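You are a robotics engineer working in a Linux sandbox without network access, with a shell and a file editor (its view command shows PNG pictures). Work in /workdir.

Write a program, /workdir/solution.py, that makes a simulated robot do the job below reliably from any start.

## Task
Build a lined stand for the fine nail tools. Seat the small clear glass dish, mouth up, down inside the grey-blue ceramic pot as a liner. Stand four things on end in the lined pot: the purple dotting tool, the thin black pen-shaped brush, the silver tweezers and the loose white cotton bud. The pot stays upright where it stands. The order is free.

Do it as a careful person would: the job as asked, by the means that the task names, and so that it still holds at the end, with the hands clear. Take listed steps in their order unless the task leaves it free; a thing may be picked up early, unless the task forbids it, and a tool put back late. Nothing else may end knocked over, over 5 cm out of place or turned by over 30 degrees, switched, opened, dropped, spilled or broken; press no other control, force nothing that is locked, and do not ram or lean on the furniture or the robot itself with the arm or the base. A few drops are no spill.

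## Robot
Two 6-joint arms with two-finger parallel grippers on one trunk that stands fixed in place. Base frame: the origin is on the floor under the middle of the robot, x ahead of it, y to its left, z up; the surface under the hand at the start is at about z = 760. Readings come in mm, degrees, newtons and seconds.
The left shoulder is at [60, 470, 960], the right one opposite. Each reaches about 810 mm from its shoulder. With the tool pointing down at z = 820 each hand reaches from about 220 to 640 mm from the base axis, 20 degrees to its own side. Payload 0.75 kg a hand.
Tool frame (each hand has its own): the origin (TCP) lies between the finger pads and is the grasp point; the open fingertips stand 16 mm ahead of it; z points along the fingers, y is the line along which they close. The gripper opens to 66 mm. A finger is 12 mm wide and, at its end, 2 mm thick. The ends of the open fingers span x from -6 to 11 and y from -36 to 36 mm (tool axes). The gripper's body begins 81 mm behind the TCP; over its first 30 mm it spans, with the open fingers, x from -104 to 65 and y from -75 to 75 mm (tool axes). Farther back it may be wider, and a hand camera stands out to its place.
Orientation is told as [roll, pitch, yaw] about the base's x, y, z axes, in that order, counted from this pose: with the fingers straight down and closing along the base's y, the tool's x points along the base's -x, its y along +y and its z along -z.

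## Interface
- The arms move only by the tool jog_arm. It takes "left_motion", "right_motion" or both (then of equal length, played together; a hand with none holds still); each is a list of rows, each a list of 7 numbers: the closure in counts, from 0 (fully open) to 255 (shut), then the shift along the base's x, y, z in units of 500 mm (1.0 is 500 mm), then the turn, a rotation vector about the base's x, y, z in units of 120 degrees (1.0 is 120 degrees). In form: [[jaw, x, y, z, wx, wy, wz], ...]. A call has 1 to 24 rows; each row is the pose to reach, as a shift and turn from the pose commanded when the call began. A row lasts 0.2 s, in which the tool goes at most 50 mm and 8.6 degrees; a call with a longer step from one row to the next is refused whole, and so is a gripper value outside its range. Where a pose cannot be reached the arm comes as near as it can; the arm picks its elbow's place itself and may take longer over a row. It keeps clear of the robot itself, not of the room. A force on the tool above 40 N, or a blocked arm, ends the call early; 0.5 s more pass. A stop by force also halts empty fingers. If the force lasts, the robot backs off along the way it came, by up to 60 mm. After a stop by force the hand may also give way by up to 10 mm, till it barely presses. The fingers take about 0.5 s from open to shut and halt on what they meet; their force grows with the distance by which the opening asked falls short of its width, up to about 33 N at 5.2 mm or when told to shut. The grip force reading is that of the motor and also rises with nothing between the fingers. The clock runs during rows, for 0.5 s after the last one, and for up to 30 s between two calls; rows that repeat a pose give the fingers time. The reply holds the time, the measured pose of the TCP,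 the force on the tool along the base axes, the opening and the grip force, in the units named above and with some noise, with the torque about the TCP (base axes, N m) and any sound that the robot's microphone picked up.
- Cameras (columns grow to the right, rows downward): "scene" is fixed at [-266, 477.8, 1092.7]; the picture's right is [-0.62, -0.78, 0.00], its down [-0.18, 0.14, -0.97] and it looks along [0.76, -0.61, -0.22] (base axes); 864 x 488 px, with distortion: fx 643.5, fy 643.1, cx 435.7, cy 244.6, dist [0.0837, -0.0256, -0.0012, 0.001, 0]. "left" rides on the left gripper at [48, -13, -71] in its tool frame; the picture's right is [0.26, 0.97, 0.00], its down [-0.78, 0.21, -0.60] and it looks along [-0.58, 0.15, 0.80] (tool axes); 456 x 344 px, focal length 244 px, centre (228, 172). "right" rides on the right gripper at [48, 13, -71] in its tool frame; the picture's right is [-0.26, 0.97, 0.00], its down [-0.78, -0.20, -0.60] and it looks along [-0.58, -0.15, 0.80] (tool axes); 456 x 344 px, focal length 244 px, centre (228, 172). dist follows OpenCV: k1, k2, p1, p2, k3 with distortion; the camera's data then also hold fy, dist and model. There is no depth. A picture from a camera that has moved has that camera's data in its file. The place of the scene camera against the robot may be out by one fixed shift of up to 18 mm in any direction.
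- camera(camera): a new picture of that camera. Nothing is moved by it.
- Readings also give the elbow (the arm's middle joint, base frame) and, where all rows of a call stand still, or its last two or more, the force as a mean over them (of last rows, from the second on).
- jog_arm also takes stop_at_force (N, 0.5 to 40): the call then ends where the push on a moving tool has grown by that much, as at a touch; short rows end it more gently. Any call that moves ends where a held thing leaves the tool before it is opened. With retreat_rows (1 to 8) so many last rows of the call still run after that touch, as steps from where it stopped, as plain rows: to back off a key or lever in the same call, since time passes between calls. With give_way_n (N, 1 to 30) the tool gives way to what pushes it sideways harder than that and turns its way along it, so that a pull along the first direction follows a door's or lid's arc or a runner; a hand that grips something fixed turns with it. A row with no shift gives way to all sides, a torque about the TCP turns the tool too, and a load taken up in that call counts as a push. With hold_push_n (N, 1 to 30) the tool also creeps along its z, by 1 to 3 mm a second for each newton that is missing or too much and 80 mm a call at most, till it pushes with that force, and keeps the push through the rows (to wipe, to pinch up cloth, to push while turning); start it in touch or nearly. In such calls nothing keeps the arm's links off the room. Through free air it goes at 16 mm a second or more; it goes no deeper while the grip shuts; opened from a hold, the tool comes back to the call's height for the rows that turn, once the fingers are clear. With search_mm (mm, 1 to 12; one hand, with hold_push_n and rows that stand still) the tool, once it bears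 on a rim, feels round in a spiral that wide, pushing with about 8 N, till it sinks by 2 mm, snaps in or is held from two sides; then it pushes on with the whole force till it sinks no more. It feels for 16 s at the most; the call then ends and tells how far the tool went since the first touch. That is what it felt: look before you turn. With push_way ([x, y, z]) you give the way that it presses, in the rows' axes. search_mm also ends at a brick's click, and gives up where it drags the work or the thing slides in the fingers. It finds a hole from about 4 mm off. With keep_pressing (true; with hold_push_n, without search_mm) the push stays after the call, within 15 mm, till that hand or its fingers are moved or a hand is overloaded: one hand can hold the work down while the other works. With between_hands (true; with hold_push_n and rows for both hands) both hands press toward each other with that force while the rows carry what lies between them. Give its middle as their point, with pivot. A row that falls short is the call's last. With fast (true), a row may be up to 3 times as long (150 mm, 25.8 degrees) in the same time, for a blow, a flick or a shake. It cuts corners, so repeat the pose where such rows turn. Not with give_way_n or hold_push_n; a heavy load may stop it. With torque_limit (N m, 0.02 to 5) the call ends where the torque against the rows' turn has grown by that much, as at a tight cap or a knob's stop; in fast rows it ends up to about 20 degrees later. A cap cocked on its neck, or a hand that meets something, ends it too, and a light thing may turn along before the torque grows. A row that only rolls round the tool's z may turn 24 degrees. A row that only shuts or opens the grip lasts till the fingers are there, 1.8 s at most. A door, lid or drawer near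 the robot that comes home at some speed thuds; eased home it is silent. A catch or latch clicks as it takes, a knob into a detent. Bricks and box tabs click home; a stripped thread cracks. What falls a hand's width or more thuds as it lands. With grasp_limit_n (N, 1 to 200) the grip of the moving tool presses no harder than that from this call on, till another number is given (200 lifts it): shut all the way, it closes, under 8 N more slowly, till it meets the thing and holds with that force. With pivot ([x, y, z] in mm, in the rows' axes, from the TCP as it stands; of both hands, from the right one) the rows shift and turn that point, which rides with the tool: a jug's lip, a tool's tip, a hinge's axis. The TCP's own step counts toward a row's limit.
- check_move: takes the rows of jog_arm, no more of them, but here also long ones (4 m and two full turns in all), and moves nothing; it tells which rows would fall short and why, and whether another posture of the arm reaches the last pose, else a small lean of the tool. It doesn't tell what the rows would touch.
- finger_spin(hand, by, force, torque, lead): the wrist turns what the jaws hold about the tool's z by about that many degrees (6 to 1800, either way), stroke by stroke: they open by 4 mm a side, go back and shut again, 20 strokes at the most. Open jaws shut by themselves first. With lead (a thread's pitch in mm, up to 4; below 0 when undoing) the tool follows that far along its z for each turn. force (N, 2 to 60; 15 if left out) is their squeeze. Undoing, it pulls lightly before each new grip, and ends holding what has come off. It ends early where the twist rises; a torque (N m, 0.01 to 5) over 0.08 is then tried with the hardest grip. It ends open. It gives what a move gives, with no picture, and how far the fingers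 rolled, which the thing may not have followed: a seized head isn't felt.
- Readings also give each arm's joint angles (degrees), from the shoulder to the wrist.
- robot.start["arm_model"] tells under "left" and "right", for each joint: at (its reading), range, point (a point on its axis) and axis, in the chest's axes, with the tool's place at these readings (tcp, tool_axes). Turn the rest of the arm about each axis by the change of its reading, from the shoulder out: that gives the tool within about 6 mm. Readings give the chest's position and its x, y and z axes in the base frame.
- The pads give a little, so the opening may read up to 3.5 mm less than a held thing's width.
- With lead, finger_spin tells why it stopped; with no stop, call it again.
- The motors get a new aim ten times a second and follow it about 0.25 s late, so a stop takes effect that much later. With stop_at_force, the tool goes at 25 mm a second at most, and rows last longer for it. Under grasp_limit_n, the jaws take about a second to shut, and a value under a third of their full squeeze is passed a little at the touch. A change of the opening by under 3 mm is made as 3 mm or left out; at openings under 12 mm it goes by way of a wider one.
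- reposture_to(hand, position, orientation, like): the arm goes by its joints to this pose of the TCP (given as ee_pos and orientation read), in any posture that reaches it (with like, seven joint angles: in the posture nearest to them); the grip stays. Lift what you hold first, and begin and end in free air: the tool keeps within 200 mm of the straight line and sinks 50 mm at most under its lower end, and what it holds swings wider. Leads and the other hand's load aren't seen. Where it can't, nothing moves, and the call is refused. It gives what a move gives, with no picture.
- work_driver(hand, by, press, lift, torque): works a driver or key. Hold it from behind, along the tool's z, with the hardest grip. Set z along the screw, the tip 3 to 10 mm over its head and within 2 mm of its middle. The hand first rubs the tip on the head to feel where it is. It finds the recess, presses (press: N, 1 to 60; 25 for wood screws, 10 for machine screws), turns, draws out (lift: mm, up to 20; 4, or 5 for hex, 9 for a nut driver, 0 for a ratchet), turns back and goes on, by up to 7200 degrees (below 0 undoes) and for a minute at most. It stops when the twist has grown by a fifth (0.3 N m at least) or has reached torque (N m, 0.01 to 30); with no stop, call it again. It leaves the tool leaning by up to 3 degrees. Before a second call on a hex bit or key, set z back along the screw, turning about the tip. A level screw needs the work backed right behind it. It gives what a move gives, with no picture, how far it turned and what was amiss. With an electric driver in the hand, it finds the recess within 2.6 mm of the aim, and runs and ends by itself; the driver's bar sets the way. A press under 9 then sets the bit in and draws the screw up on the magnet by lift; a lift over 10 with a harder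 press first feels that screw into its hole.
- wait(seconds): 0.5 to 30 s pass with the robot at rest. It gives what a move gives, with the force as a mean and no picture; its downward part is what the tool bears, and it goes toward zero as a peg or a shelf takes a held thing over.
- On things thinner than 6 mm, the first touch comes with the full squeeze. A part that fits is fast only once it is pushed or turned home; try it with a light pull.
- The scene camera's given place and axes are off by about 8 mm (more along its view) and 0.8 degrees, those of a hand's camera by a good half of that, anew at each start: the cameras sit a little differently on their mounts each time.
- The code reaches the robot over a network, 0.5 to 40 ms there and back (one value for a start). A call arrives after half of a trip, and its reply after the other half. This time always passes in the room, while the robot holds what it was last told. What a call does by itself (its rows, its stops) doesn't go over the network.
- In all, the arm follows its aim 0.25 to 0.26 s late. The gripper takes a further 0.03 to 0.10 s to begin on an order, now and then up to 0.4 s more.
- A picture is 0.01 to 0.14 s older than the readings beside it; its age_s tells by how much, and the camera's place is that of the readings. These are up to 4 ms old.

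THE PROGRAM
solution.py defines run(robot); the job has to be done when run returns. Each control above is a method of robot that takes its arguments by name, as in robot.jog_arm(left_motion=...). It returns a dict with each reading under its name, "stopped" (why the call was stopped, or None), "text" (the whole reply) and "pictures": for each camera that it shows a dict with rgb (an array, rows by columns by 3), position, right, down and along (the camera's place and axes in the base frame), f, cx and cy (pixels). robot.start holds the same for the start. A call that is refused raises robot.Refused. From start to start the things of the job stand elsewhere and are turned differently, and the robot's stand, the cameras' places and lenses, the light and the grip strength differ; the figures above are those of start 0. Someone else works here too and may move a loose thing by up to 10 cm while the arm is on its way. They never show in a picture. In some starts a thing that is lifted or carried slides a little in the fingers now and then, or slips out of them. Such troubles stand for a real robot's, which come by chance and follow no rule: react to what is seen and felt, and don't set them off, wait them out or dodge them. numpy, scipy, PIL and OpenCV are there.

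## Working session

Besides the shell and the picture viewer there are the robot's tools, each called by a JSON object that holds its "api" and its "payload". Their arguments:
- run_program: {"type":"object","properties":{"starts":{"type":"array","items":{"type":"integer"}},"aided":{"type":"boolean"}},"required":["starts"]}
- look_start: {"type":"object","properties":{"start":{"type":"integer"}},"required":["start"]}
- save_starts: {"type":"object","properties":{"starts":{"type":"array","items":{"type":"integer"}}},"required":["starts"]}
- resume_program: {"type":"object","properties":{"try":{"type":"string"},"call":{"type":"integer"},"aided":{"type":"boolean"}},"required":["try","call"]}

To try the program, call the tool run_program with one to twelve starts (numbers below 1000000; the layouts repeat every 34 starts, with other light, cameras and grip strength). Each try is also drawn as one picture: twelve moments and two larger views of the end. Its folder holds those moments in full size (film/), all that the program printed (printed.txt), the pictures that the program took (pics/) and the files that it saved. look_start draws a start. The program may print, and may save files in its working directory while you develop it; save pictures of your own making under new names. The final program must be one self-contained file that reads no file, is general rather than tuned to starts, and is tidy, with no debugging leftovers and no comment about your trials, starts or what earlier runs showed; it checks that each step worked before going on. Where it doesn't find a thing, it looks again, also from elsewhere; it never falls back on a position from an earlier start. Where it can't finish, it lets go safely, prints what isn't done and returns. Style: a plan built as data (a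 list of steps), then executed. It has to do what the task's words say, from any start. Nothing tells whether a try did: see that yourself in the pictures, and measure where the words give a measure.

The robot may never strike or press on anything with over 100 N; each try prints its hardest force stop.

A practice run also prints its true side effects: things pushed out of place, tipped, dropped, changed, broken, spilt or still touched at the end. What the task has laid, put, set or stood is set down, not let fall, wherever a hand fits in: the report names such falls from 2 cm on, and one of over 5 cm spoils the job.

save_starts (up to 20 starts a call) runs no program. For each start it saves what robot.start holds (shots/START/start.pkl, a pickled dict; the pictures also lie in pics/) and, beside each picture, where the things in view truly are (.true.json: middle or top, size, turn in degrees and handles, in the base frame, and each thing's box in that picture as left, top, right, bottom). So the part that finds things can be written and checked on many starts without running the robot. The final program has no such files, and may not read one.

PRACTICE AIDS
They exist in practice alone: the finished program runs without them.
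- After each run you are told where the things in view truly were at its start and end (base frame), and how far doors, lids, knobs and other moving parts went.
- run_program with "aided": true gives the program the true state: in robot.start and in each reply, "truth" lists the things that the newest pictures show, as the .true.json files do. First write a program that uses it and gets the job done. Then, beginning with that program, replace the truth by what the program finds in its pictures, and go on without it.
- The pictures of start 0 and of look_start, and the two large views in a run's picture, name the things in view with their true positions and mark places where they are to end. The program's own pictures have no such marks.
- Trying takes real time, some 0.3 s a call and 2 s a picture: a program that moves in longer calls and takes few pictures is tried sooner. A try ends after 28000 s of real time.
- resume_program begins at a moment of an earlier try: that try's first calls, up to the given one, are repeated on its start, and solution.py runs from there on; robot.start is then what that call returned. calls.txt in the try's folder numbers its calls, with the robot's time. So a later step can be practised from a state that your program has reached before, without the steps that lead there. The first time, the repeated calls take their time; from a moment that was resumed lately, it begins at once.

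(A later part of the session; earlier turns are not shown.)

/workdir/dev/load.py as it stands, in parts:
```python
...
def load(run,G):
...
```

```bash
cd /workdir && cat src/c_calib.py src/d_find.py
```

```text
# ------------------------------------------------------------------------------------------
# Calibration: where the cameras and the fingertips truly are
# ------------------------------------------------------------------------------------------
def plane_grid(low, high, z, step=1.0):
    x, y = np.meshgrid(np.arange(low[0], high[0], step), np.arange(low[1], high[1], step))
    return np.dstack([x, y, np.full_like(x, z)]).astype(np.float32)


def find_fingertips(views):
    """The hand frame's origin in the camera's frame, from the open fingers' outline."""
    view, chain = views[0], views[0].chain
    greys = [cv2.cvtColor(v.rgb, cv2.COLOR_RGB2GRAY).astype(np.float32) for v in views]
    grey = np.percentile([g / np.percentile(g, 80) for g in greys], 70, axis=0).astype(np.float32)
    zoom = 4
    grey = cv2.resize(grey, None, fx=zoom, fy=zoom, interpolation=cv2.INTER_CUBIC)
    _, labels = cv2.connectedComponents((grey < 0.55).astype(np.uint8))
    place, axes = chain.mount
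    corners = [np.array([TIP_WIDTH / 2, sign * view.opening / 2, 0]) for sign in (-1, 1)]

    def pixel(point):
        local = axes.T @ (point + TIP_IN_TOOL - place)
        return view.centre + view.focal * local[:2] / local[2]

    seen = []
    for corner in corners:
        sign = np.sign(corner[1])
        inside = pixel(corner + [0, sign * 6, -25])
        rows, columns = np.nonzero(labels == labels[int(inside[1] * zoom), int(inside[0] * zoom)])
        outline = (np.c_[columns, rows] + 0.5) / zoom - 0.5
        outline = outline[np.linalg.norm(outline - pixel(corner), axis=1) < 40]
        outward = unit(pixel(corner + [1, -sign, 0]) - pixel(corner))
        seen.append(view.rays(outline[np.argmax(outline @ outward)]))
    depths = np.linalg.lstsq(np.c_[-seen[0], seen[1]], axes.T @ (corners[1] - corners[0]), rcond=None)[0]
    tip = (seen[0] * depths[0] + seen[1] * depths[1]) / 2 - axes.T @ [TIP_WIDTH / 2, 0, 0]
    if np.linalg.norm(place + axes @ tip - TIP_IN_TOOL) > 16:
        raise Trouble("the fingertips are not where the camera should show them")
    return tip


def flat_matches(views):
    """Pixels that pairs of pictures show of the same flat pattern on the table."""
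    grid = plane_grid((250, -400), (900, 500), MAT)
    sift = cv2.SIFT_create(1500, contrastThreshold=0.02)
    features = []
    for view in views:
        top = view.sample(cv2.cvtColor(view.rgb, cv2.COLOR_RGB2GRAY), grid, cv2.INTER_CUBIC)
        usable = view.shows(grid) & (np.linalg.norm(grid - view.origin, axis=2) < 650)
        keys, descriptors = sift.detectAndCompute(top, cv2.erode(usable.astype(np.uint8), np.ones((7, 7))))
        features.append((np.array([key.pt for key in keys]).reshape(-1, 2) + grid[0, 0, :2], descriptors))
    pairs = []
    for (i, (a, a_looks)), (j, (b, b_looks)) in itertools.combinations(enumerate(features), 2):
        if min(len(a), len(b)) < 12:
            continue
        near = (np.linalg.norm(a[:, None] - b[None], axis=2) < 110).astype(np.uint8)
        found = [m[0] for m in cv2.BFMatcher().knnMatch(a_looks, b_looks, k=2, mask=near)
                 if len(m) == 2 and m[0].distance < 0.75 * m[1].distance]
        if len(found) < 12:
            continue
        a, b = a[[m.queryIdx for m in found]], b[[m.trainIdx for m in found]]
        warp, agree = cv2.findHomography(a, b, cv2.RANSAC, 1.3)
        if warp is not None and agree.sum() >= 12:
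            chosen = np.flatnonzero(agree)[::int(agree.sum()) // 60 + 1]
            pairs.append((i, j, *(views[k].rays(views[k].project(np.c_[p[chosen], np.full(len(chosen), MAT)]))
                                  for k, p in ((i, a), (j, b)))))
    return pairs


def fit_corrections(chains, views, pairs):
    """Corrects both arms so that all pictures agree on the table; returns the misfit in pixels."""
    first, second = (np.concatenate([np.full(len(pair[2]), pair[k]) for pair in pairs]) for k in (0, 1))
    rays = [np.vstack([pair[k] for pair in pairs]) for k in (2, 3)]
    spread = np.tile(Chain.SPREAD, len(chains))

    def misfit(x):
        corrections = dict(zip(chains, x.reshape(len(chains), -1)))
        origins, axes = map(np.array, zip(*(v.chain.camera(v.q, corrections[v.chain]) for v in views)))
        spots, depths = [], []
        for index, local in zip((first, second), rays):
            direction = np.einsum("nij,nj->ni", axes[index], local)
            depths.append((MAT - origins[index, 2]) / direction[:, 2])
            spots.append(origins[index, :2] + direction[:, :2] * depths[-1][:, None])
        return ((spots[0] - spots[1]) * (2 * views[0].focal / sum(depths))[:, None]).ravel()

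    x = np.concatenate([chain.correction for chain in chains])
    for scale in (20, 10, 5, 3, 2, 1, 0.7, 0.7, 0.7):
        error = misfit(x)
        slopes = np.array([(misfit(x + 1e-3 * e) - error) / 1e-3 for e in np.eye(len(x))])
        weight = 0.3 / (1 + (error / scale) ** 2) ** 2
        x = x - np.linalg.solve(slopes * weight @ slopes.T + np.diag(spread ** -2.0),
                                slopes * weight @ error + x / spread ** 2)
    for chain, correction in zip(chains, x.reshape(len(chains), -1)):
        chain.correction = correction
    for view in views:
        view.place()
    return np.median(np.abs(misfit(x)))


# ------------------------------------------------------------------------------------------
# The things of the job, and how they are found on the table
# ------------------------------------------------------------------------------------------
WORK_AREA = np.array([[250.0, -340.0], [650.0, 340.0]])


@dataclass(frozen=True)
class Vessel:
    """A round, open thing; it is known by its level circles (radius, height, weight)."""
    name: str
    radius: float
    bore: float
    height: float
    circles: tuple
    faintest_edge: float
    least_score: float


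@dataclass(frozen=True)
class Rod:
    """A long, thin thing; it is known by strokes (from, to, sideways at both, width, shade).

    Lengths count from the foot, which is the end that it is to stand on.
    """
    name: str
    length: float
    thickness: float
    point: float
    holds: tuple
    strokes: tuple
    tint: tuple
    detail: float
    faintest: float
    least_score: float


@dataclass
class Spot:
    """Where a thing was seen: its middle, and for a rod the bearing from foot to head."""
    middle: np.ndarray
    angle: float
    score: float


GREY, PURPLE = (1 / 3, 1 / 3, 1 / 3), (0.5, -1.0, 0.5)
POT = Vessel("pot", 32, 27, 70, ((27.5, 70, 1), (30.5, 70, 1), (31, 0, 0.5)), 0.03, 0.3)
DISH = Vessel("glass dish", 21, 18, 28, ((19, 28, 1), (21, 28, 1), (14, 6.5, 1), (17, 0, 0.6)), 0.004, 0.2)
DOTTER = Rod("dotting tool", 125, 7, 31, (80, 70, 88, 60, 50), ((0, 94, 0, 7, 1),), PURPLE, 6, 0.03, 0.6)
BRUSH = Rod("brush", 125, 7, 31, (80, 70, 88, 60, 50),
            ((0, 94, 0, 7, -1.1), (0, 105, 0, 14, -0.22), (94, 125, 0, 3, -0.3)), GREY, 6, 0.1, 0.65)
TWEEZERS = Rod("tweezers", 110, 9, 0, (72, 64, 80, 56, 48),
               ((0, 110, 4.3, 2.5, -0.22), (0, 110, -4.3, 2.5, -0.22), (40, 85, 0, 4, -0.3), (0, 105, 0, 11, -0.15)),
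               GREY, 7, 0.02, 0.6)
BUD = Rod("cotton bud", 74, 4, 0, (56, 50), ((0, 74, 0, 9, -0.16), (1, 73, 0, 2.2, 0.22), (2, 13, 0, 4, 0.17),
                                             (61, 72, 0, 4, 0.17)), GREY, 2.5, 0.01, 0.55)
RODS = (DOTTER, BRUSH, TWEEZERS, BUD)


def blur(image, sigma):
    return cv2.GaussianBlur(image, (0, 0), sigma)


def peak(scores):
    """The highest score of a map with its column and row, to a fraction of a cell."""
    row, column = np.unravel_index(np.argmax(scores[1:-1, 1:-1]), np.subtract(scores.shape, 2))
    near = scores[row:row + 3, column:column + 3]
    shift = [np.clip((a - c) / min(2 * (a - 2 * b + c), -1e-9), -1, 1) for a, b, c in (near[1], near[:, 1])]
    return float(near[1, 1]), np.array([column + 1, row + 1]) + shift


def find_vessel(vessel, views, area, hidden=(), foot=TABLE):
    """The place where the edges in the pictures best follow the vessel's circles."""
    x, y = np.meshgrid(*[np.arange(-35, 36.0)] * 2)
    radial = (x - 1j * y) ** 2 / np.maximum(x * x + y * y, 1)
    agreement, evidence = 0.0, 0.05
    for height in {circle[1] for circle in vessel.circles}:
        grid = plane_grid(area[0] - 35, area[1] + 35, foot + height)
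        edges, weights = 0.0, 0.0
        for view in views:
            top = view.sample(view.shade, grid, cv2.INTER_CUBIC)
            slope = (cv2.Scharr(top, -1, 1, 0) + 1j * cv2.Scharr(top, -1, 0, 1)) / 32
            weight = view.weight(grid, hidden)
            edges = edges + weight * slope ** 2 / (np.abs(slope) ** 2 + vessel.faintest_edge ** 2)
            weights = weights + weight
        ring = sum(share * np.exp(-(np.hypot(x, y) - radius) ** 2) / (11 * radius)
                   for radius, level, share in vessel.circles if level == height)
        agreement = (agreement + cv2.filter2D(edges.real.copy(), -1, (ring * radial).real)
                     - cv2.filter2D(edges.imag.copy(), -1, (ring * radial).imag))
        evidence = evidence + cv2.filter2D(weights, -1, ring) + 0.15 * ring.sum()
    score, place = peak(blur(agreement / evidence, 1.0)[35:-35, 35:-35])
    return Spot(at_height(area[0] + place, foot + vessel.height / 2), 0.0, score)


def contrast_map(views, area, hidden=()):
    """The table from above, as each colour's contrast with its surroundings."""
    grid = plane_grid(*area, TABLE + 3)
    total, weights = 0.0, 0.02
    for view in views:
        top = view.sample(view.rgb, grid, cv2.INTER_CUBIC)
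        weight = view.weight(grid, hidden)[..., None]
        total = total + weight * np.log((top + np.float32(8)) / (cv2.medianBlur(top, 31) + np.float32(8)))
        weights = weights + weight
    return total / weights


def busy(contrast):
    return (blur(np.abs(contrast).mean(axis=2), 2) > 0.07).astype(np.uint8)


def patterned(contrast):
    """The large areas of the map that are covered with print or with other things."""
    disc = cv2.getStructuringElement(cv2.MORPH_ELLIPSE, (21, 21))
    solid = cv2.morphologyEx(cv2.morphologyEx(busy(contrast), cv2.MORPH_CLOSE, disc), cv2.MORPH_OPEN, disc)
    _, labels, stats, _ = cv2.connectedComponentsWithStats(solid)
    return solid * (stats[:, cv2.CC_STAT_AREA] > 9000)[labels]


def rod_pattern(rod, along, across):
    """How a rod looks at these distances from its middle, and the window that frames it."""
    pattern = np.zeros_like(along)
    u = along + rod.length / 2
    for start, end, splay, width, shade in rod.strokes:
        off = np.abs(across - splay * (u - start) / (end - start))
        pattern += shade * np.clip(np.minimum(width / 2 - off, np.minimum(u - start, end - u)) / 2 + 0.5, 0, 1)
    beyond = np.abs(along) - rod.length / 2
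    window = (beyond < 14) * (np.abs(across) < rod.thickness / 2 + 8) * np.where(beyond > 0, 3, 1)
    return pattern - blur(pattern, rod.detail), (window / window.sum()).astype(np.float32)


def match_rod(rod, contrast, origin):
    """The place and bearing at which the rod's pattern correlates best with the map."""
    image = contrast @ np.float32(rod.tint)
    image -= blur(image, rod.detail)
    x, y = np.meshgrid(*[np.arange(-80, 81, dtype=np.float32)] * 2)
    rough = []
    for angle in range(0, 180, 4):
        c, s, _ = np.float32(heading(angle))
        pattern, window = rod_pattern(rod, c * x + s * y, c * y - s * x)
        energy = np.maximum(cv2.filter2D(image ** 2, -1, window), 0) + rod.faintest ** 2
        for flip, way in ((0, 1), (180, -1)):
            agreement = cv2.filter2D(image, -1, (pattern * window)[::way, ::way])
            rough.append((*peak(agreement / np.sqrt(energy * np.sum(window * pattern ** 2))), angle + flip))
    along, across = x[60:-60], y[60:-60]
    pattern, window = rod_pattern(rod, along, across)

    def seen(values, pose):
        c, s, _ = heading(pose[2])
        return ndimage.map_coordinates(values, [pose[1] + s * along + c * across, pose[0] + c * along - s * across], order=1)

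    def misfit(pose):
        patch = seen(image, pose)
        return -np.sum(window * pattern * patch) / np.sqrt(
            (np.sum(window * patch ** 2) + rod.faintest ** 2) * np.sum(window * pattern ** 2))

    _, place, angle = max(rough, key=lambda entry: entry[0])
    edges = np.abs(contrast.mean(axis=2) - blur(contrast.mean(axis=2), 2.5))
    choices = []
    for start in ([*place, angle], [*(place - rod.point * heading(angle)[:2]), angle + 180]):
        fit = minimize(misfit, start, method="Nelder-Mead",
                       options={"initial_simplex": start + np.vstack([np.zeros(3), 2 * np.eye(3)]), "xatol": 0.1})
        strip = (along > rod.length / 2 - rod.point + 5) & (along < rod.length / 2 - 5) & (np.abs(across) < 4)
        pointed = seen(edges, fit.x)[strip].sum() / 30
        choices.append((pointed - fit.fun, Spot(at_height(origin + fit.x[:2], TABLE + rod.thickness / 2), fit.x[2], float(-fit.fun))))
    return max(choices, key=lambda choice: choice[0])[1]


def rod_line(rod, spot, count=26):
    return spot.middle + np.linspace(-0.5, 0.5, count)[:, None] * rod.length * heading(spot.angle)


def blank(image, rod, spot, origin):
    ends = np.round(rod_line(rod, spot, 2)[:, :2] - origin).astype(int).tolist()
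    cv2.line(image, *ends, 0, int(rod.thickness + 10))


def find_rods(rods, contrast, origin):
    """Takes the best match first, and rubs it out so that no other rod can claim it."""
    matches = {rod: match_rod(rod, contrast, origin) for rod in rods}
    found = {}
    while matches:
        rod = max(matches, key=lambda key: matches[key].score)
        spot = matches.pop(rod)
        if spot.score >= rod.least_score:
            found[rod] = spot
            blank(contrast, rod, spot, origin)
            for other in matches:
                if cdist(rod_line(rod, spot), [matches[other].middle]).min() < 15:
                    matches[other] = match_rod(other, contrast, origin)
    return found
```

```bash
cd /workdir && cat src/e_plan.py src/f_job.py
```

```text
# ------------------------------------------------------------------------------------------
# What is known of the table, and which poses suit it
# ------------------------------------------------------------------------------------------
RIM = TABLE + POT.height
POT_FLOOR = TABLE + 6.0
LINER_FLOOR = POT_FLOOR + 6.5
CLUTTER_HEIGHT = TABLE + 72.0      # of the tallest things beside the work strip
WALL_SLOPE = 8.0                   # of the dish
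PINCH_DEPTH = 9.0
LEAN = 10.0                        # of a rod when it is let go, away from the robot
HOVER = RIM + 18.0


def vessel_points(vessel, middle):
    return np.vstack([circle(middle, vessel.radius, middle[2] + way * vessel.height / 2) for way in (-1, 1)])


def thing_points(thing, spot):
    return vessel_points(thing, spot.middle) if isinstance(thing, Vessel) else rod_line(thing, spot)


def around(spot, reach):
    return spot.middle[:2].round() + [[-reach], [reach]]


class Table:
    """Where the things lie, which of them are in the pot, and what else is in the way."""

    def __init__(self):
        self.spots = {}
        self.potted = []
        self.patterned = None
        self.to_clutter = None

    @property
    def pot(self):
        return self.spots[POT].middle

    @property
    def height(self):
        """The level above which an arm may travel freely."""
        return 20 + max([CLUTTER_HEIGHT] + [LINER_FLOOR + rod.length for rod in self.potted if rod in RODS])

    def hidden(self):
        return [vessel_points(POT, self.pot)] if POT in self.spots else []

    @staticmethod
    def lookup(values, points):
        cells = (points[..., :2] - WORK_AREA[0])[..., ::-1]
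        return ndimage.map_coordinates(values, np.moveaxis(cells, -1, 0), order=0, mode="nearest")

    def read(self, views, area):
        """Notes every thing that these pictures show in the area, and returns those things."""
        found = {}
        for vessel in (POT, DISH):
            if vessel not in self.potted:
                spot = find_vessel(vessel, views, area, self.hidden() if vessel is DISH else ())
                if spot.score >= vessel.least_score:
                    found[vessel] = self.spots[vessel] = spot
        contrast = contrast_map(views, area, self.hidden())
        if self.patterned is None:
            self.patterned = patterned(contrast)
        contrast[self.lookup(self.patterned, plane_grid(*area, TABLE)) > 0] = 0
        found.update(find_rods([rod for rod in RODS if rod not in self.potted], contrast, area[0]))
        self.spots.update(found)
        if self.to_clutter is None:
            free = 1 - (busy(contrast) | self.patterned)
            for vessel in {POT, DISH} & set(found):
                cv2.circle(free, np.round(found[vessel].middle[:2] - area[0]).astype(int).tolist(),
                           int(vessel.radius + 15), 1, -1)
            self.to_clutter = cv2.distanceTransform(free, cv2.DIST_L2, 5)
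        return found

    def crowding(self, points, skip=None):
        """A cost that grows as these points come near to anything but `skip`."""
        def gap(sideways, top):
            return np.hypot(np.maximum(sideways, 0), np.maximum(points[:, 2] - top, 0)).min()

        cost = 0.4 * max(10 - gap(self.lookup(self.to_clutter, points), CLUTTER_HEIGHT), 0)
        for thing, spot in self.spots.items():
            if thing is skip or thing in self.potted:
                continue
            if isinstance(thing, Vessel):
                sideways = np.linalg.norm(points[:, :2] - spot.middle[:2], axis=1) - thing.radius
                cost += 0.4 * max(9 - gap(sideways, TABLE + thing.height), 0) ** 2
            else:
                sideways = cdist(points[:, :2], rod_line(thing, spot, 40)[:, :2]).min(axis=1)
                cost += 0.6 * max(5 - gap(sideways - thing.thickness / 2, TABLE + thing.thickness), 0) ** 2
        return cost + self.crowding_of_pot(points)

    def crowding_of_pot(self, points):
        """The same for the rods that stand in the pot, and for the robot's own stand."""
        tops = [self.pot + (LINER_FLOOR - self.pot[2]) * UP + rod.length * about_y(26) @ UP
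                for rod in self.potted if rod in RODS]
        stems = [np.linspace(at_height(self.pot + [23, 0, 0], RIM), top, 8) for top in tops]
        cost = 0.5 * max(25 - cdist(points, np.vstack(stems)).min(), 0) if stems else 0.0
        return cost + 50 * np.any((points[:, 0] < 205) & (points[:, 2] < 845))


@dataclass
class Grasp:
    """A hand's pose on a thing that lies at the origin with its head along x."""
    thing: object
    arm: Arm
    tip: np.ndarray
    axes: np.ndarray
    opening: float
    cost: float

    def pose(self, spot):
        swing = about_z(spot.angle)
        return at_height(spot.middle, TABLE) + swing @ self.tip, swing @ self.axes

    def in_hand(self, points):
        return (points - self.tip) @ self.axes


def strain(arm, poses):
    """A cost for poses near the arm's limits; infinite where one is out of reach."""
    ease = min(arm.chain.ease(arm.chain.solve(*pose)) for pose in poses)
    return np.inf if ease < 0 else 0.04 * max(14 - ease, 0) ** 2


def dish_grasps(arm):
    """Pinches of the wall, with the pads along its slope."""
    for side, pitch, yaw in itertools.product((1, -1), (0, 10, -10, 20, -20), range(0, 360, 15)):
        wall = (DISH.radius + DISH.bore) / 2 - PINCH_DEPTH * np.tan(np.radians(WALL_SLOPE))
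        tip = at_height(wall * heading(yaw + 90 * side), DISH.height - PINCH_DEPTH)
        yield Grasp(DISH, arm, tip, hand_axes(yaw, pitch, side * WALL_SLOPE), 16.0, 0.5 * abs(pitch))


def rod_grasps(rod, arm):
    """Grips across the rod at table level, with the camera toward the end that goes down."""
    pitches = (12, 6, 18, 0) if rod is BUD else (20, 12, 4, 28)
    for (rank, hold), (order, pitch), roll, slack, yaw in itertools.product(
            enumerate(rod.holds), enumerate(pitches), (0, 10, -10, 20, -20), (14, 8), (0, 180)):
        axes, opening = hand_axes(yaw, pitch, roll), rod.thickness + slack
        lift = -(hand_points(opening) @ axes[2]).min() + (-0.4 if rod is BUD else 0.4)
        cost = 1.5 * rank + order + abs(roll) * (0.8 if rod is BUD else 0.25) + 2 * (slack < 10)
        if yaw and rod is not BUD:
            cost += 100 if rod.point else 12
        yield Grasp(rod, arm, at_height((hold - rod.length / 2) * heading(yaw), lift), axes, opening, cost)


def dish_release(grasp, tilt):
    """Where the tilted dish can be taken deepest, from the middle of the pot's rim."""
    axes = turn(tilt * np.cross(unit(at_height(grasp.tip, 0)), UP)) @ grasp.axes
    shape = np.vstack([circle([0, 0], DISH.radius, DISH.height), circle([0, 0], DISH.radius - 4, 0)])
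    dish = grasp.in_hand(shape) @ axes.T
    fingers = np.vstack([finger_points(9, sign, 2.0) for sign in (1, -1)]) @ axes.T
    best = None
    for out in np.arange(8, 20, 0.5):
        tip = out * unit(at_height(grasp.tip, 0))
        if np.linalg.norm((dish + tip)[:, :2], axis=1).max() < POT.bore - 2.5:
            depth = fingers[np.linalg.norm((fingers + tip)[:, :2], axis=1) > POT.bore - 1.5, 2].min()
            depth = min(depth, RIM + dish[:, 2].min() - POT_FLOOR - 3)
            if best is None or depth > -best[2]:
                best = at_height(tip, -depth)
    return best, axes


def plan_lining(grasp, table):
    """The cost of the best pose at which to let the dish go, and that pose."""
    options = [(np.inf, None)]
    for tilt in (30, 34, 38):
        tip, axes = dish_release(grasp, tilt)
        for yaw in range(0, 360, 15):
            pose = at_height(table.pot, RIM) + about_z(yaw) @ tip, about_z(yaw) @ axes
            above = at_height(pose[0], RIM + 52), pose[1]
            options.append((strain(grasp.arm, [pose, above]) + (tilt - 30) / 4 + 1.5 * max(24 + tip[2], 0), pose))
    return min(options, key=lambda option: option[0])


@dataclass
class Held:
    """A rod in the hand frame: its foot, and the way from there to its head."""
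    foot: np.ndarray
    way: np.ndarray

    @classmethod
    def by(cls, grasp):
        half = grasp.thing.length / 2 * np.sign(grasp.axes[0, 0])
        foot, head = grasp.in_hand(np.array([[half, 0, 0], [-half, 0, 0]]) + grasp.thing.thickness / 2 * UP)
        return cls(foot, unit(head - foot))

    def pose(self, foot, yaw):
        """The hand's pose that stands the rod on this point, with the fingers pointing along yaw."""
        slope = np.degrees(np.arctan2(-self.way[2], -self.way[0]))
        axes = about_y(LEAN) @ hand_axes(yaw, slope - 90)
        return foot - axes @ self.foot, axes


def standing_poses(held, pot, yaw):
    """Poses on a rod's way into the pot: waiting beside it, over it, and down in it."""
    tip, axes = held.pose(at_height(pot, LINER_FLOOR + 6), yaw)
    fingers = tip + hand_points(20) @ axes.T
    across = np.abs(np.linalg.norm(fingers[:, :2] - pot[:2], axis=1) - POT.bore - 2) < 8
    tip = tip + max(RIM + 4 - fingers[across, 2].min(initial=np.inf), 0) * UP
    over = held.pose(at_height(pot, RIM + 20), yaw)[0]
    return (over - 50 * heading(yaw) + 6 * UP, axes), (over, axes), (tip, axes)


def plan_standing(arm, held, table):
    """The cost of the best bearing from which to stand a rod in the pot, and that bearing."""
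    options = [(np.inf, None)]
    for yaw in range(-105, 106, 15):
        poses = standing_poses(held, table.pot, yaw)
        tip, axes = poses[-1]
        cost = strain(arm, poses + ((tip - 45 * axes[:, 2], axes),))
        if cost < np.inf:
            cost += table.crowding(tip + hand_points(20) @ axes.T, POT)
            options.append((cost + abs(yaw - 60 * arm.chain.side) / 30, yaw))
    return min(options, key=lambda option: option[0])


def plan_grasp(thing, spot, arms, table):
    """The best grasp, and whether its arm can also take the thing to the pot."""
    options = []
    for arm in arms:
        for grasp in dish_grasps(arm) if thing is DISH else rod_grasps(thing, arm):
            tip, axes = grasp.pose(spot)
            grasp.cost += strain(arm, [(tip, axes), (at_height(tip, HOVER), axes)])
            if grasp.cost < np.inf:
                grasp.cost += table.crowding(tip + hand_points(grasp.opening) @ axes.T, thing)
                options.append(grasp)
    best = np.inf, None, False
    onward = {}
    for grasp in sorted(options, key=lambda option: option.cost):
        if grasp.cost >= best[0]:
            break
        kind = grasp.arm, *np.round(grasp.axes[2], 2)
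        if kind not in onward:
            onward[kind] = (plan_lining(grasp, table) if thing is DISH
                            else plan_standing(grasp.arm, Held.by(grasp), table))[0]
        direct = onward[kind] < 30 and grasp.cost < 100
        cost = grasp.cost + onward[kind] if direct else grasp.cost % 100 + 30
        if cost < best[0]:
            best = cost, grasp, direct
    if best[1] is None:
        raise Trouble(f"no hand can reach the {thing.name}")
    return best


def watching_pose(arm, target, yaw, slope, distance):
    """The hand's pose at which its camera looks along yaw, `slope` degrees down, at the target."""
    axes = hand_axes(yaw, slope - 66)
    camera = target - distance * about_z(yaw) @ about_y(slope)[:, 0]
    return camera - axes @ (arm.chain.mount[0] - TIP_IN_TOOL), axes


def plan_watching(arm, target, yaw, slope, other, table):
    """A post for one hand, about as asked, that keeps clear of the other arm's outline."""
    options = [(np.inf, None)]
    for swing, tip_down, distance in itertools.product(range(-60, 61, 15), (0, -10, 10), range(220, 390, 40)):
        pose = watching_pose(arm, target, yaw + swing, slope + tip_down, distance)
        cost = strain(arm, [pose]) + (swing / 25) ** 2 + abs(tip_down) / 10 + distance / 30
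        if cost < np.inf:
            q = arm.chain.solve(*pose)
            way = np.linspace(arm.chain.solve(*arm.rest_pose), q, 5)[2:]
            gap = min(cdist(arm.chain.outline(step), other).min() for step in way)
            if gap > 40 and arm.lowest(q) > table.height - 10:
                options.append((cost + max(80 - gap, 0) / 5, pose))
    return min(options, key=lambda option: option[0])[1]


# ------------------------------------------------------------------------------------------
# The steps of the job
# ------------------------------------------------------------------------------------------
# Poses of the left hand from which to take pictures, mirrored for the right one:
# x, y, z, yaw, pitch, roll.
OVERVIEWS = [(270, 200, 990, 0, 5, 0), (260, 60, 980, 0, 5, 0), (370, 130, 980, 0, 10, 0),
             (390, 40, 930, 10, -12, 0), (460, 170, 950, 60, -5, 0), (490, 130, 930, 125, -10, 0)]
SLANTED_VIEWS = [(470, 120, 930, -10, -35, 0), (480, 60, 930, 75, -40, 0), (400, 260, 930, -30, 0, 25)]


class Job:
    def __init__(self, robot):
        self.arms = [Arm(robot, "left"), Arm(robot, "right")]
        self.table = Table()

    def other(self, arm):
        return self.arms[arm is self.arms[0]]

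    def travel(self, arm, tip, axes):
        arm.travel(tip, axes, self.table.height)

    def park(self, arm):
        if np.linalg.norm(arm.pose[0] - arm.rest_pose[0]) > 30:
            self.travel(arm, *arm.rest_pose)

    def tour(self, arm, poses):
        self.park(self.other(arm))
        arm.grip(FULL_OPENING)
        side, views = arm.chain.side, []
        for x, y, z, yaw, pitch, roll in poses:
            self.travel(arm, (x, -side * y, z), hand_axes(side * yaw, pitch, side * roll))
            views.append(arm.look_still())
        return views

    def calibrate(self):
        views = []
        for arm in self.arms:
            arm.look()
            own = self.tour(arm, OVERVIEWS + SLANTED_VIEWS)
            arm.chain.tip_in_camera = find_fingertips(own)
            views += own
        for view in views:
            view.place()
        misfit = fit_corrections([arm.chain for arm in self.arms], views, flat_matches(views))
        self.table.read(views, WORK_AREA)
        print("misfit", round(misfit, 2))

    def search(self, thing):
        views = [view for arm in self.arms for view in self.tour(arm, OVERVIEWS)]
        if thing not in self.table.read(views, WORK_AREA):
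            raise Trouble(f"the {thing.name} was not found")

    def pick(self, thing):
        searched = False
        for _ in range(5):
            if thing not in self.table.spots:
                self.search(thing)
            spot = self.table.spots[thing]
            cost, grasp, direct = plan_grasp(thing, spot, self.arms, self.table)
            arm = grasp.arm
            tip, axes = grasp.pose(spot)
            print("#plan", thing.name, arm.name, round(cost, 1), direct, np.round(grasp.tip), np.round(grasp.axes[2], 2), grasp.opening)
            self.park(self.other(arm))
            self.travel(arm, at_height(tip, HOVER), axes)
            arm.grip(FULL_OPENING)
            found = self.table.read([arm.look()], around(spot, 130))
            if thing in found:
                seen = found[thing]
                if thing is BUD and abs((seen.angle - spot.angle + 180) % 360 - 180) > 90:
                    seen.angle += 180
                moved = np.linalg.norm(seen.middle - spot.middle) + abs((seen.angle - spot.angle + 180) % 360 - 180)
                print("#seen", thing.name, round(seen.score, 2), round(moved, 1))
                if moved < 10:
                    break
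            elif searched:
                break
            else:
                print("not seen", thing.name)
                self.search(thing)
                searched = True
        else:
            raise Trouble(f"the {thing.name} does not keep its place")
        spot = self.table.spots[thing]
        tip, axes = grasp.pose(spot)
        arm.grip(grasp.opening)
        arm.slide(tip + 22 * UP, axes, within=2.5)
        arm.look()
        arm.lower(tip, axes)
        print("#down", np.round(arm.pose[0] - tip, 1), arm.reply[arm.name + "_ft_force"])
        arm.grip(0)
        arm.look()
        print("#gripped", arm.opening, arm.reply[arm.name + "_gripper_force"])
        arm.load = (thing_points(thing, spot) - tip) @ axes
        arm.slide(tip + 40 * UP, axes, step=10)
        arm.look_still()
        print("#lifted", arm.opening)
        del self.table.spots[thing]
        return grasp, direct

    def put_down(self, grasp):
        arm, thing = grasp.arm, grasp.thing
        options = []
        for x, y in itertools.product(range(300, 480, 20), range(-40, 121, 20)):
            for angle in range(0, 360, 30):
                spot = Spot(np.array([x, y, TABLE + 3.0]), angle, 1.0)
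                tip, axes = grasp.pose(spot)
                cost = strain(arm, [(tip, axes), (at_height(tip, HOVER), axes)]) + np.hypot(x - 330, y) / 20
                if cost < np.inf:
                    room = np.vstack([circle(point, 30, TABLE) for point in (tip + arm.load @ axes.T)[::6]])
                    options.append((cost + self.table.crowding(np.vstack([room, tip + hand_points(20) @ axes.T]))
                                    + abs((angle + 90 * arm.chain.side * -1 + 180) % 360 - 180) / 60, spot))
        spot = min(options, key=lambda option: option[0])[1]
        tip, axes = grasp.pose(spot)
        print("#put down", np.round(spot.middle), spot.angle)
        self.travel(arm, at_height(tip, HOVER), axes)
        arm.lower(tip + UP, axes)
        arm.grip(grasp.opening)
        arm.load = np.zeros((0, 3))
        arm.slide(at_height(tip, HOVER), axes, step=10)
        spot.middle[2] = TABLE + (DISH.height if thing is DISH else thing.thickness) / 2
        self.table.spots[thing] = spot

    def fetch(self, thing):
        for _ in range(3):
            grasp, direct = self.pick(thing)
            if direct:
                return grasp
            self.put_down(grasp)
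        raise Trouble(f"no hand can take the {thing.name} to the pot")

    def watch(self, holder, poses, target, yaw, slope):
        """Posts the other hand so that it sees the target past the holder in these poses."""
        watcher = self.other(holder)
        outline = np.vstack([holder.chain.outline(holder.chain.solve(*pose)) for pose in poses])
        pose = plan_watching(watcher, target, yaw, slope, outline, self.table)
        watcher.grip(FULL_OPENING)
        self.travel(watcher, *pose)
        return watcher

    def line(self):
        grasp = self.fetch(DISH)
        arm = grasp.arm
        tip, axes = plan_lining(grasp, self.table)[1]
        above = at_height(tip, RIM + 52)
        beside = above + 90 * unit(at_height(arm.chain.shoulder - above, 0))
        self.travel(arm, beside, axes)
        watcher = self.watch(arm, [(p, axes) for p in (beside, above, tip)], at_height(self.table.pot, RIM + 10),
                             -50 * arm.chain.side, 45)
        views = [watcher.look_still(), arm.look()]
        old = self.table.pot
        spot = find_vessel(POT, views[:1], around(self.table.spots[POT], 120))
        print("#pot", np.round(spot.middle - old, 1), round(spot.score, 2))
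        arm.slide(above, axes, within=1.5)
        watcher.look(), arm.look()
        arm.slide(at_height(tip, RIM + 25), axes, step=8, within=1.2)
        watcher.look()
        arm.slide(at_height(tip, RIM), axes, step=6, within=1.2)
        arm.slide(tip, axes, step=5, within=1.5)
        print("#in", np.round(arm.pose[0] - tip, 1), round(tip[2] - RIM), arm.opening, arm.reply[arm.name + "_ft_force"])
        watcher.look(), arm.look()
        arm.grip(9)
        watcher.look()
        arm.load = np.zeros((0, 3))
        arm.slide(above, axes, step=6)
        arm.slide(beside, axes)
        watcher.look()
        self.table.potted.append(DISH)
        self.park(watcher)
        arm.grip(FULL_OPENING)
        home = bearing(self.table.pot - arm.chain.shoulder)
        for swing, slope in ((0, 65), (40, 72), (-40, 72)):
            self.travel(arm, *watching_pose(arm, at_height(self.table.pot, RIM - 30), home + swing, slope, 200))
            arm.look_still()

    def stand(self, rod):
        grasp = self.fetch(rod)
        arm, held = grasp.arm, Held.by(grasp)
        yaw = plan_standing(arm, held, self.table)[1]
        beside, over, down = standing_poses(held, self.table.pot, yaw)
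        axes = down[1]
        self.travel(arm, *beside)
        print("#beside", yaw, arm.opening)
        watcher = self.watch(arm, [beside, over, down], at_height(self.table.pot, RIM + 40), yaw - 90 * arm.chain.side, 28)
        before = watcher.look_still()
        spot = find_vessel(POT, [before], around(self.table.spots[POT], 120))
        print("#pot", np.round(spot.middle - self.table.pot, 1), round(spot.score, 2))
        arm.slide(*over, within=2)
        watcher.look(), arm.look()
        DBG.setdefault("held", []).append((rod.name, arm.name, held.foot, held.way, len(arm.robot.calls)))
        arm.slide(*down, step=8, within=2)
        print("#in", np.round(arm.pose[0] - down[0], 1), np.round(down[0][2] + (axes @ held.foot)[2]), arm.opening)
        watcher.look()
        arm.grip(20)
        arm.load = np.zeros((0, 3))
        watcher.look()
        arm.slide(down[0] - 45 * axes[:, 2], axes, step=8)
        arm.slide(*beside)
        watcher.look()
        self.table.potted.append(rod)
        self.park(watcher)


PLAN = [(Job.calibrate,), (Job.line,), (Job.stand, BUD), (Job.stand, TWEEZERS), (Job.stand, BRUSH), (Job.stand, DOTTER)]
DBG = {}


def run(robot):
    job = Job(robot)
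    for step, *things in PLAN:
        step(job, *things)
        DBG['chains'] = [(a.chain.correction, a.chain.mount, a.chain.tip_in_camera) for a in job.arms]
    for arm in job.arms:
        job.park(arm)
```

```bash
cd /workdir && cat dev/rec.py dev/load.py dev/tl.py dev/build.sh dev/plans.py; ls runs
```

```text
# ---- practice only: records every call for offline replay
class _Recorder:
    def __init__(self, robot):
        self._r, self.start, self.Refused, self.calls = robot, robot.start, robot.Refused, []
    def __getattr__(self, name):
        def call(**kw):
            reply = getattr(self._r, name)(**kw)
            keep = {k: v for k, v in reply.items() if k not in ('pictures',)}
            keep['pictures'] = {c: dict(p) for c, p in reply['pictures'].items()} if name == 'camera' else {}
            self.calls.append((name, kw, keep))
            return reply
        return call
_run = run
def run(robot):
    import pickle, sys, traceback, io, contextlib
    rec = _Recorder(robot)
    out = io.StringIO()
    try:
        with contextlib.redirect_stdout(out):
            _run(rec)
    except Exception:
        out.write(traceback.format_exc())
        print('CRASH', traceback.format_exc()[-400:])
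    finally:
        start = {k: v for k, v in robot.start.items() if k != 'pictures'}
        start['pictures'] = {c: dict(p) for c, p in robot.start['pictures'].items()}
        pickle.dump((start, rec.calls, globals().get('DBG')), open('rec.pkl', 'wb'))
        open('log.txt', 'w').write(out.getvalue())
        print('\n'.join(l for l in out.getvalue().splitlines() if not l.startswith('#'))[-700:])
"""offline helpers"""
import pickle,glob,sys,os
import numpy as np, cv2
def src(*names):
    g={}
    for n in names: exec(compile(open(f'/workdir/src/{n}.py').read(),n,'exec'),g)
    return g
class Fake:
    def __init__(s,start): s.start=start
def load(run,G):
    start,calls,dbg=pickle.load(open(f'{run}/rec.pkl','rb'))
    fake=Fake(start)
    arms={n:G['Arm'](fake,n) for n in ('left','right')}
    views=[];last=start
    for k,(name,kw,r) in enumerate(calls):
        if name=='camera':
            a=arms[kw['camera']]; a.reply=last
            fake.camera=lambda camera,r=r:r
            v=a.look(); v.truth={t['name']:t for t in r.get('truth',[])}; v.name=a.name; v.k=k
            v.qs={}
            for n,b in arms.items():
                b.reply=last; v.qs[n]=(b.q,b.opening)
            views.append(v)
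        elif 'left_ee_pos' in r: last=r
    if dbg and 'chains' in dbg:
        for a,(c,m,t) in zip(arms.values(),dbg['chains']):
            a.chain.correction=c; a.chain.tip_in_camera=t
        for v in views: v.place()
    return arms,views,dbg,calls,start
def truth(views):
    T={}
    for v in views:
        for k,t in v.truth.items(): T.setdefault(k,t)
    return T
def montage(ims,cols,path,scale=1):
    h=max(i.shape[0] for i in ims); w=max(i.shape[1] for i in ims)
    rows=(len(ims)+cols-1)//cols
    M=np.zeros((rows*h,cols*w,3),np.uint8)
    for k,i in enumerate(ims):
        if i.ndim==2: i=np.dstack([i]*3)
        M[k//cols*h:k//cols*h+i.shape[0],k%cols*w:k%cols*w+i.shape[1]]=i
    if scale!=1: M=cv2.resize(M,None,fx=scale,fy=scale,interpolation=cv2.INTER_AREA if scale<1 else cv2.INTER_CUBIC)
    cv2.imwrite(path,M[...,::-1])
def ring(c,r,z,n=60):
    a=np.linspace(0,2*np.pi,n); return np.c_[c[0]+r*np.cos(a),c[1]+r*np.sin(a),np.full(n,z)]
def draw(im,v,pts,col,z=1,dots=False):
    p=(v.project(np.asarray(pts,float))+0.5)*z-0.5
    if dots:
        for x in p: cv2.circle(im,tuple(np.round(x*16).astype(int)),16,col,-1,cv2.LINE_AA,4)
    else: cv2.polylines(im,[np.round(p*16).astype(np.int32)],False,col,1,cv2.LINE_AA,4)
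"""timeline of true places; pictures montage: tl.py run [from to]"""
import sys; sys.path.insert(0,'dev')
from load import *
run=sys.argv[1]
start,calls,dbg=pickle.load(open(f'{run}/rec.pkl','rb'))
N=['tool pot','glass dish','dotting tool','clean-up brush','decal tweezers','cotton bud']
if len(sys.argv)==2:
    last={}; out={n:[] for n in N}
    for k,(name,kw,r) in enumerate(calls):
        if name!='camera': continue
        for t in r.get('truth',[]):
            if t['name'] in N:
                c=np.array(t['centre']); p=last.get(t['name'])
                if p is None or np.abs(c-p[0]).max()>1.5 or abs(t['tilt']-p[1])>3:
                    out[t['name']].append(f"{k}:{c[0]:.0f},{c[1]:.0f},{c[2]:.0f}/{t['tilt']}"); last[t['name']]=(c,t['tilt'])
    for n in N: print(n,' '.join(out[n]))
    print('stops',[(k,r['stopped'][17:70]) for k,(n,kw,r) in enumerate(calls) if r['stopped']])
else:
    a=[int(x) for x in sys.argv[2:]]
    ks=[k for k,c in enumerate(calls) if c[0]=='camera' and (a[0]<=k<=a[1] if len(a)==2 else k in a)]
    ims=[]
    for k in ks:
        n=calls[k][1]['camera']; im=np.array(calls[k][2]['pictures'][n]['rgb'])
        im=np.clip(im*(200/np.percentile(im,85)),0,255).astype(np.uint8)
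        cv2.putText(im,f'{k} {n[0]}',(4,336),0,0.6,(255,255,0),2); ims.append(im)
    montage(ims,4 if len(ims)>9 else 3,'dev/m0.png'); print(ks)
cd /workdir && cat src/a_geometry.py src/b_arm.py src/c_calib.py src/d_find.py src/e_*.py src/f_job.py dev/rec.py > solution.py && python3 -c "import solution"
"""plan all grasps on the true layouts"""
import sys,time,json; sys.path.insert(0,'dev')
from load import *
G=src('a_geometry','b_arm','c_calib','d_find','e_plan'); globals().update({k:v for k,v in G.items() if k[0]!='_'})
TN={POT:'tool pot',DISH:'glass dish',DOTTER:'dotting tool',BRUSH:'clean-up brush',TWEEZERS:'decal tweezers',BUD:'cotton bud'}
arms,views,dbg,calls,start=load('runs/005_start0',G); arms=list(arms.values())
for a in arms: a.chain.correction*=0
for s in map(int,sys.argv[1:]):
    T={}
    for c in ['scene','left','right']:
        for t in json.load(open(f'shots/{s}/pics/000_{c}.true.json'))['things']: T.setdefault(t['name'],t)
    tb=Table(); tb.to_clutter=np.full((680,400),50.)
    for k,n in TN.items():
        if n in T: tb.spots[k]=Spot(np.array(T[n]['centre']),0 if isinstance(k,Vessel) else T[n]['yaw'] if k is TWEEZERS else 90,1)
    out=[]; t0=time.time()
    for k in (DISH,BUD,TWEEZERS,BRUSH,DOTTER):
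        if k not in tb.spots: continue
        cost,g,direct=plan_grasp(k,tb.spots[k],arms,tb)
        o=f"{k.name[:3]} {g.arm.name[0]} {g.cost:.0f}/{cost:.0f}{'' if direct else ' RELAY'}"
        other=arms[g.arm is arms[0]]
        if direct and k is not DISH:
            h=Held.by(g); yaw=plan_standing(g.arm,h,tb)[1]; P=standing_poses(h,tb.pot,yaw)
            ol=np.vstack([g.arm.chain.outline(g.arm.chain.solve(*p)) for p in P])
            tg=at_height(tb.pot,RIM+40); w=plan_watching(other,tg,yaw-90*g.arm.chain.side,28,ol,tb)
            o+=f' y{yaw}'
            if w is None: o+=' NOWATCH'
            else:
                c=other.chain.camera(other.chain.solve(*w))[0]; o+=f' w{abs(bearing(tg-c)-yaw):.0f}@{np.linalg.norm(tg-c):.0f}'
        elif direct:
            tip,axes=plan_lining(g,tb)[1]; above=at_height(tip,RIM+52); beside=above+90*unit(at_height(g.arm.chain.shoulder-above,0))
            ol=np.vstack([g.arm.chain.outline(g.arm.chain.solve(p,axes)) for p in (tip,above,beside)])
            tg=at_height(tb.pot,RIM+10); w=plan_watching(other,tg,-50*g.arm.chain.side,45,ol,tb)
            o+=f' d{RIM-tip[2]:.0f}'
            if w is None: o+=' NOWATCH'
            else:
                c=other.chain.camera(other.chain.solve(*w))[0]; o+=f' w@{np.linalg.norm(tg-c):.0f}'
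        out.append(o); tb.potted.append(k)
    print(s,' | '.join(out),f'{time.time()-t0:.0f}s')
003_start26
004_start0
004_start3
004_start6
004_start7
005_start0
005_start3
005_start6
005_start8
006_start1
006_start2
007_start1
007_start12
007_start19
007_start2
```

```bash
cd /workdir && cat runs/007_start1/log.txt; python3 dev/tl.py runs/007_start1; python3 - <<'E'
import pickle
start,calls,dbg=pickle.load(open('runs/007_start1/rec.pkl','rb'))
print([ (k,c[1]['camera'][0]) for k,c in enumerate(calls) if c[0]=='camera' and k>135])
E
```

```text
misfit 0.22
#plan glass dish left 0.0 True [ 0. 18. 19.] [ 0.   -0.14 -0.99] 16.0
#seen glass dish 0.5 0.3
#down [-0.9  0.5 -2.2] [-1.2, -0.5, 4.5]
#gripped 4.0 32.6
#lifted 4.0
#pot [1.2 1.1 0. ] 0.37
#in [ 0.7 -0.3 -0.5] -25 3.8 [-22.1, 17.6, 0.0]
#plan cotton bud left 0.0 True [19.  0.  1.] [ 0.21  0.   -0.98] 18
#seen cotton bud 0.8 0.7
#down [-0.   0.2 -0.1] [-3.3, 1.9, 8.2]
#gripped 1.8 33.2
#lifted 1.8
#beside -60 1.8
#pot [1.7 1.6 0. ] 0.3
#in [-0.3 -0.5 -0.3] 786.0 1.8
#plan tweezers left 4.6 True [17.  0.  2.] [ 0.34  0.   -0.94] 23
not seen tweezers
#plan tweezers right 7.2 True [17.  0.  4.] [ 0.34 -0.17 -0.93] 23
#seen tweezers 0.62 181.1
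#plan tweezers right 5.5 True [17.  0.  2.] [ 0.34  0.   -0.94] 23
#seen tweezers 0.79 180.3
#plan tweezers right 7.1 True [17.  0.  4.] [ 0.34 -0.17 -0.93] 23
#down [ 1.5 -0.5  0.6] [-7.2, -16.6, 24.4]
#gripped 1.0 33.1
#lifted 1.0
#beside 15 0.8
#pot [0.5 0.  0. ] 0.26
#in [-0.9  1.1 -1.1] 778.0 0.8
#plan brush left 3.7 True [18.  0.  2.] [ 0.34  0.   -0.94] 21
#seen brush 0.76 15.1
#plan brush left 3.7 True [18.  0.  2.] [ 0.34  0.   -0.94] 21
#seen brush 0.75 2.0
#down [ 0.  -0.1  0.2] [4.8, -1.1, 6.0]
#gripped 6.2 32.9
#lifted 6.2
#beside 0 6.2
#pot [-2.6  3.4  0. ] 0.3
#in [ 1.2 -1.8  4.4] 778.0 6.0
#plan dotting tool left 3.1 True [18.  0.  2.] [ 0.34  0.   -0.94] 21
#seen dotting tool 0.71 0.3
#down [-0.2 -0.2 -0.2] [-10.7, 5.6, 4.4]
#gripped 1.0 33.0
#lifted 1.0
#beside 0 1.0
#pot [-3.7  3.8  0. ] 0.24
#in [-0.6 -0.3 -0.2] 778.0 1.0
tool pot 0:440,104,795/0 268:438,106,795/0 349:469,98,796/1 357:478,94,795/0
glass dish 0:377,9,774/0 84:378,10,809/1 90:376,169,880/29 99:437,104,870/29 108:439,103,847/29 117:439,104,793/29 120:437,101,780/0 268:434,102,780/0 319:432,103,780/0 349:464,95,781/1 357:474,91,780/0
dotting tool 0:383,157,764/90 339:383,157,802/90 346:391,116,873/168 349:443,104,874/169 357:437,104,819/159 359:464,141,764/90
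clean-up brush 0:340,168,764/90 292:341,168,770/87 295:341,165,810/87 302:387,119,890/163 305:442,104,896/167 314:441,103,833/163 316:447,103,832/157 319:447,86,828/148 349:478,77,829/148 357:490,75,828/148
decal tweezers 0:309,-152,765/2 248:316,-150,764/10 251:307,-148,799/11 258:412,84,882/102 261:461,107,901/105 268:470,111,836/132 270:482,107,811/117 316:482,105,810/117 319:479,92,805/112 349:491,57,761/92 357:497,55,761/92
cotton bud 0:340,10,762/90 155:341,9,795/90 162:424,154,895/171 166:445,102,886/170 170:445,102,823/170 172:455,101,806/154 268:452,104,806/154 270:452,102,807/155 314:450,102,806/154 319:448,100,806/153 349:480,92,806/152 357:490,89,806/152
stops []
[(139, 'l'), (143, 'l'), (152, 'l'), (155, 'l'), (162, 'r'), (166, 'r'), (167, 'l'), (170, 'r'), (172, 'r'), (175, 'r'), (182, 'l'), (186, 'l'), (189, 'l'), (192, 'l'), (195, 'l'), (198, 'l'), (201, 'l'), (207, 'r'), (210, 'r'), (213, 'r'), (216, 'r'), (219, 'r'), (222, 'r'), (226, 'r'), (231, 'r'), (236, 'r'), (240, 'r'), (248, 'r'), (251, 'r'), (258, 'l'), (261, 'l'), (262, 'r'), (268, 'l'), (270, 'l'), (273, 'l'), (281, 'l'), (284, 'l'), (288, 'l'), (292, 'l'), (295, 'l'), (302, 'r'), (305, 'r'), (306, 'l'), (314, 'r'), (316, 'r'), (319, 'r'), (325, 'l'), (328, 'l'), (336, 'l'), (339, 'l'), (346, 'r'), (349, 'r'), (350, 'l'), (357, 'r'), (359, 'r'), (362, 'r')]
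```

```bash
cd /workdir && python3 dev/tl.py runs/007_start1 226 240 248 251 258 261 281 284 288 292 295 305 325 328 336 346
```

```text
[226, 240, 248, 251, 258, 261, 281, 284, 288, 292, 295, 305, 325, 328, 336, 346]
```

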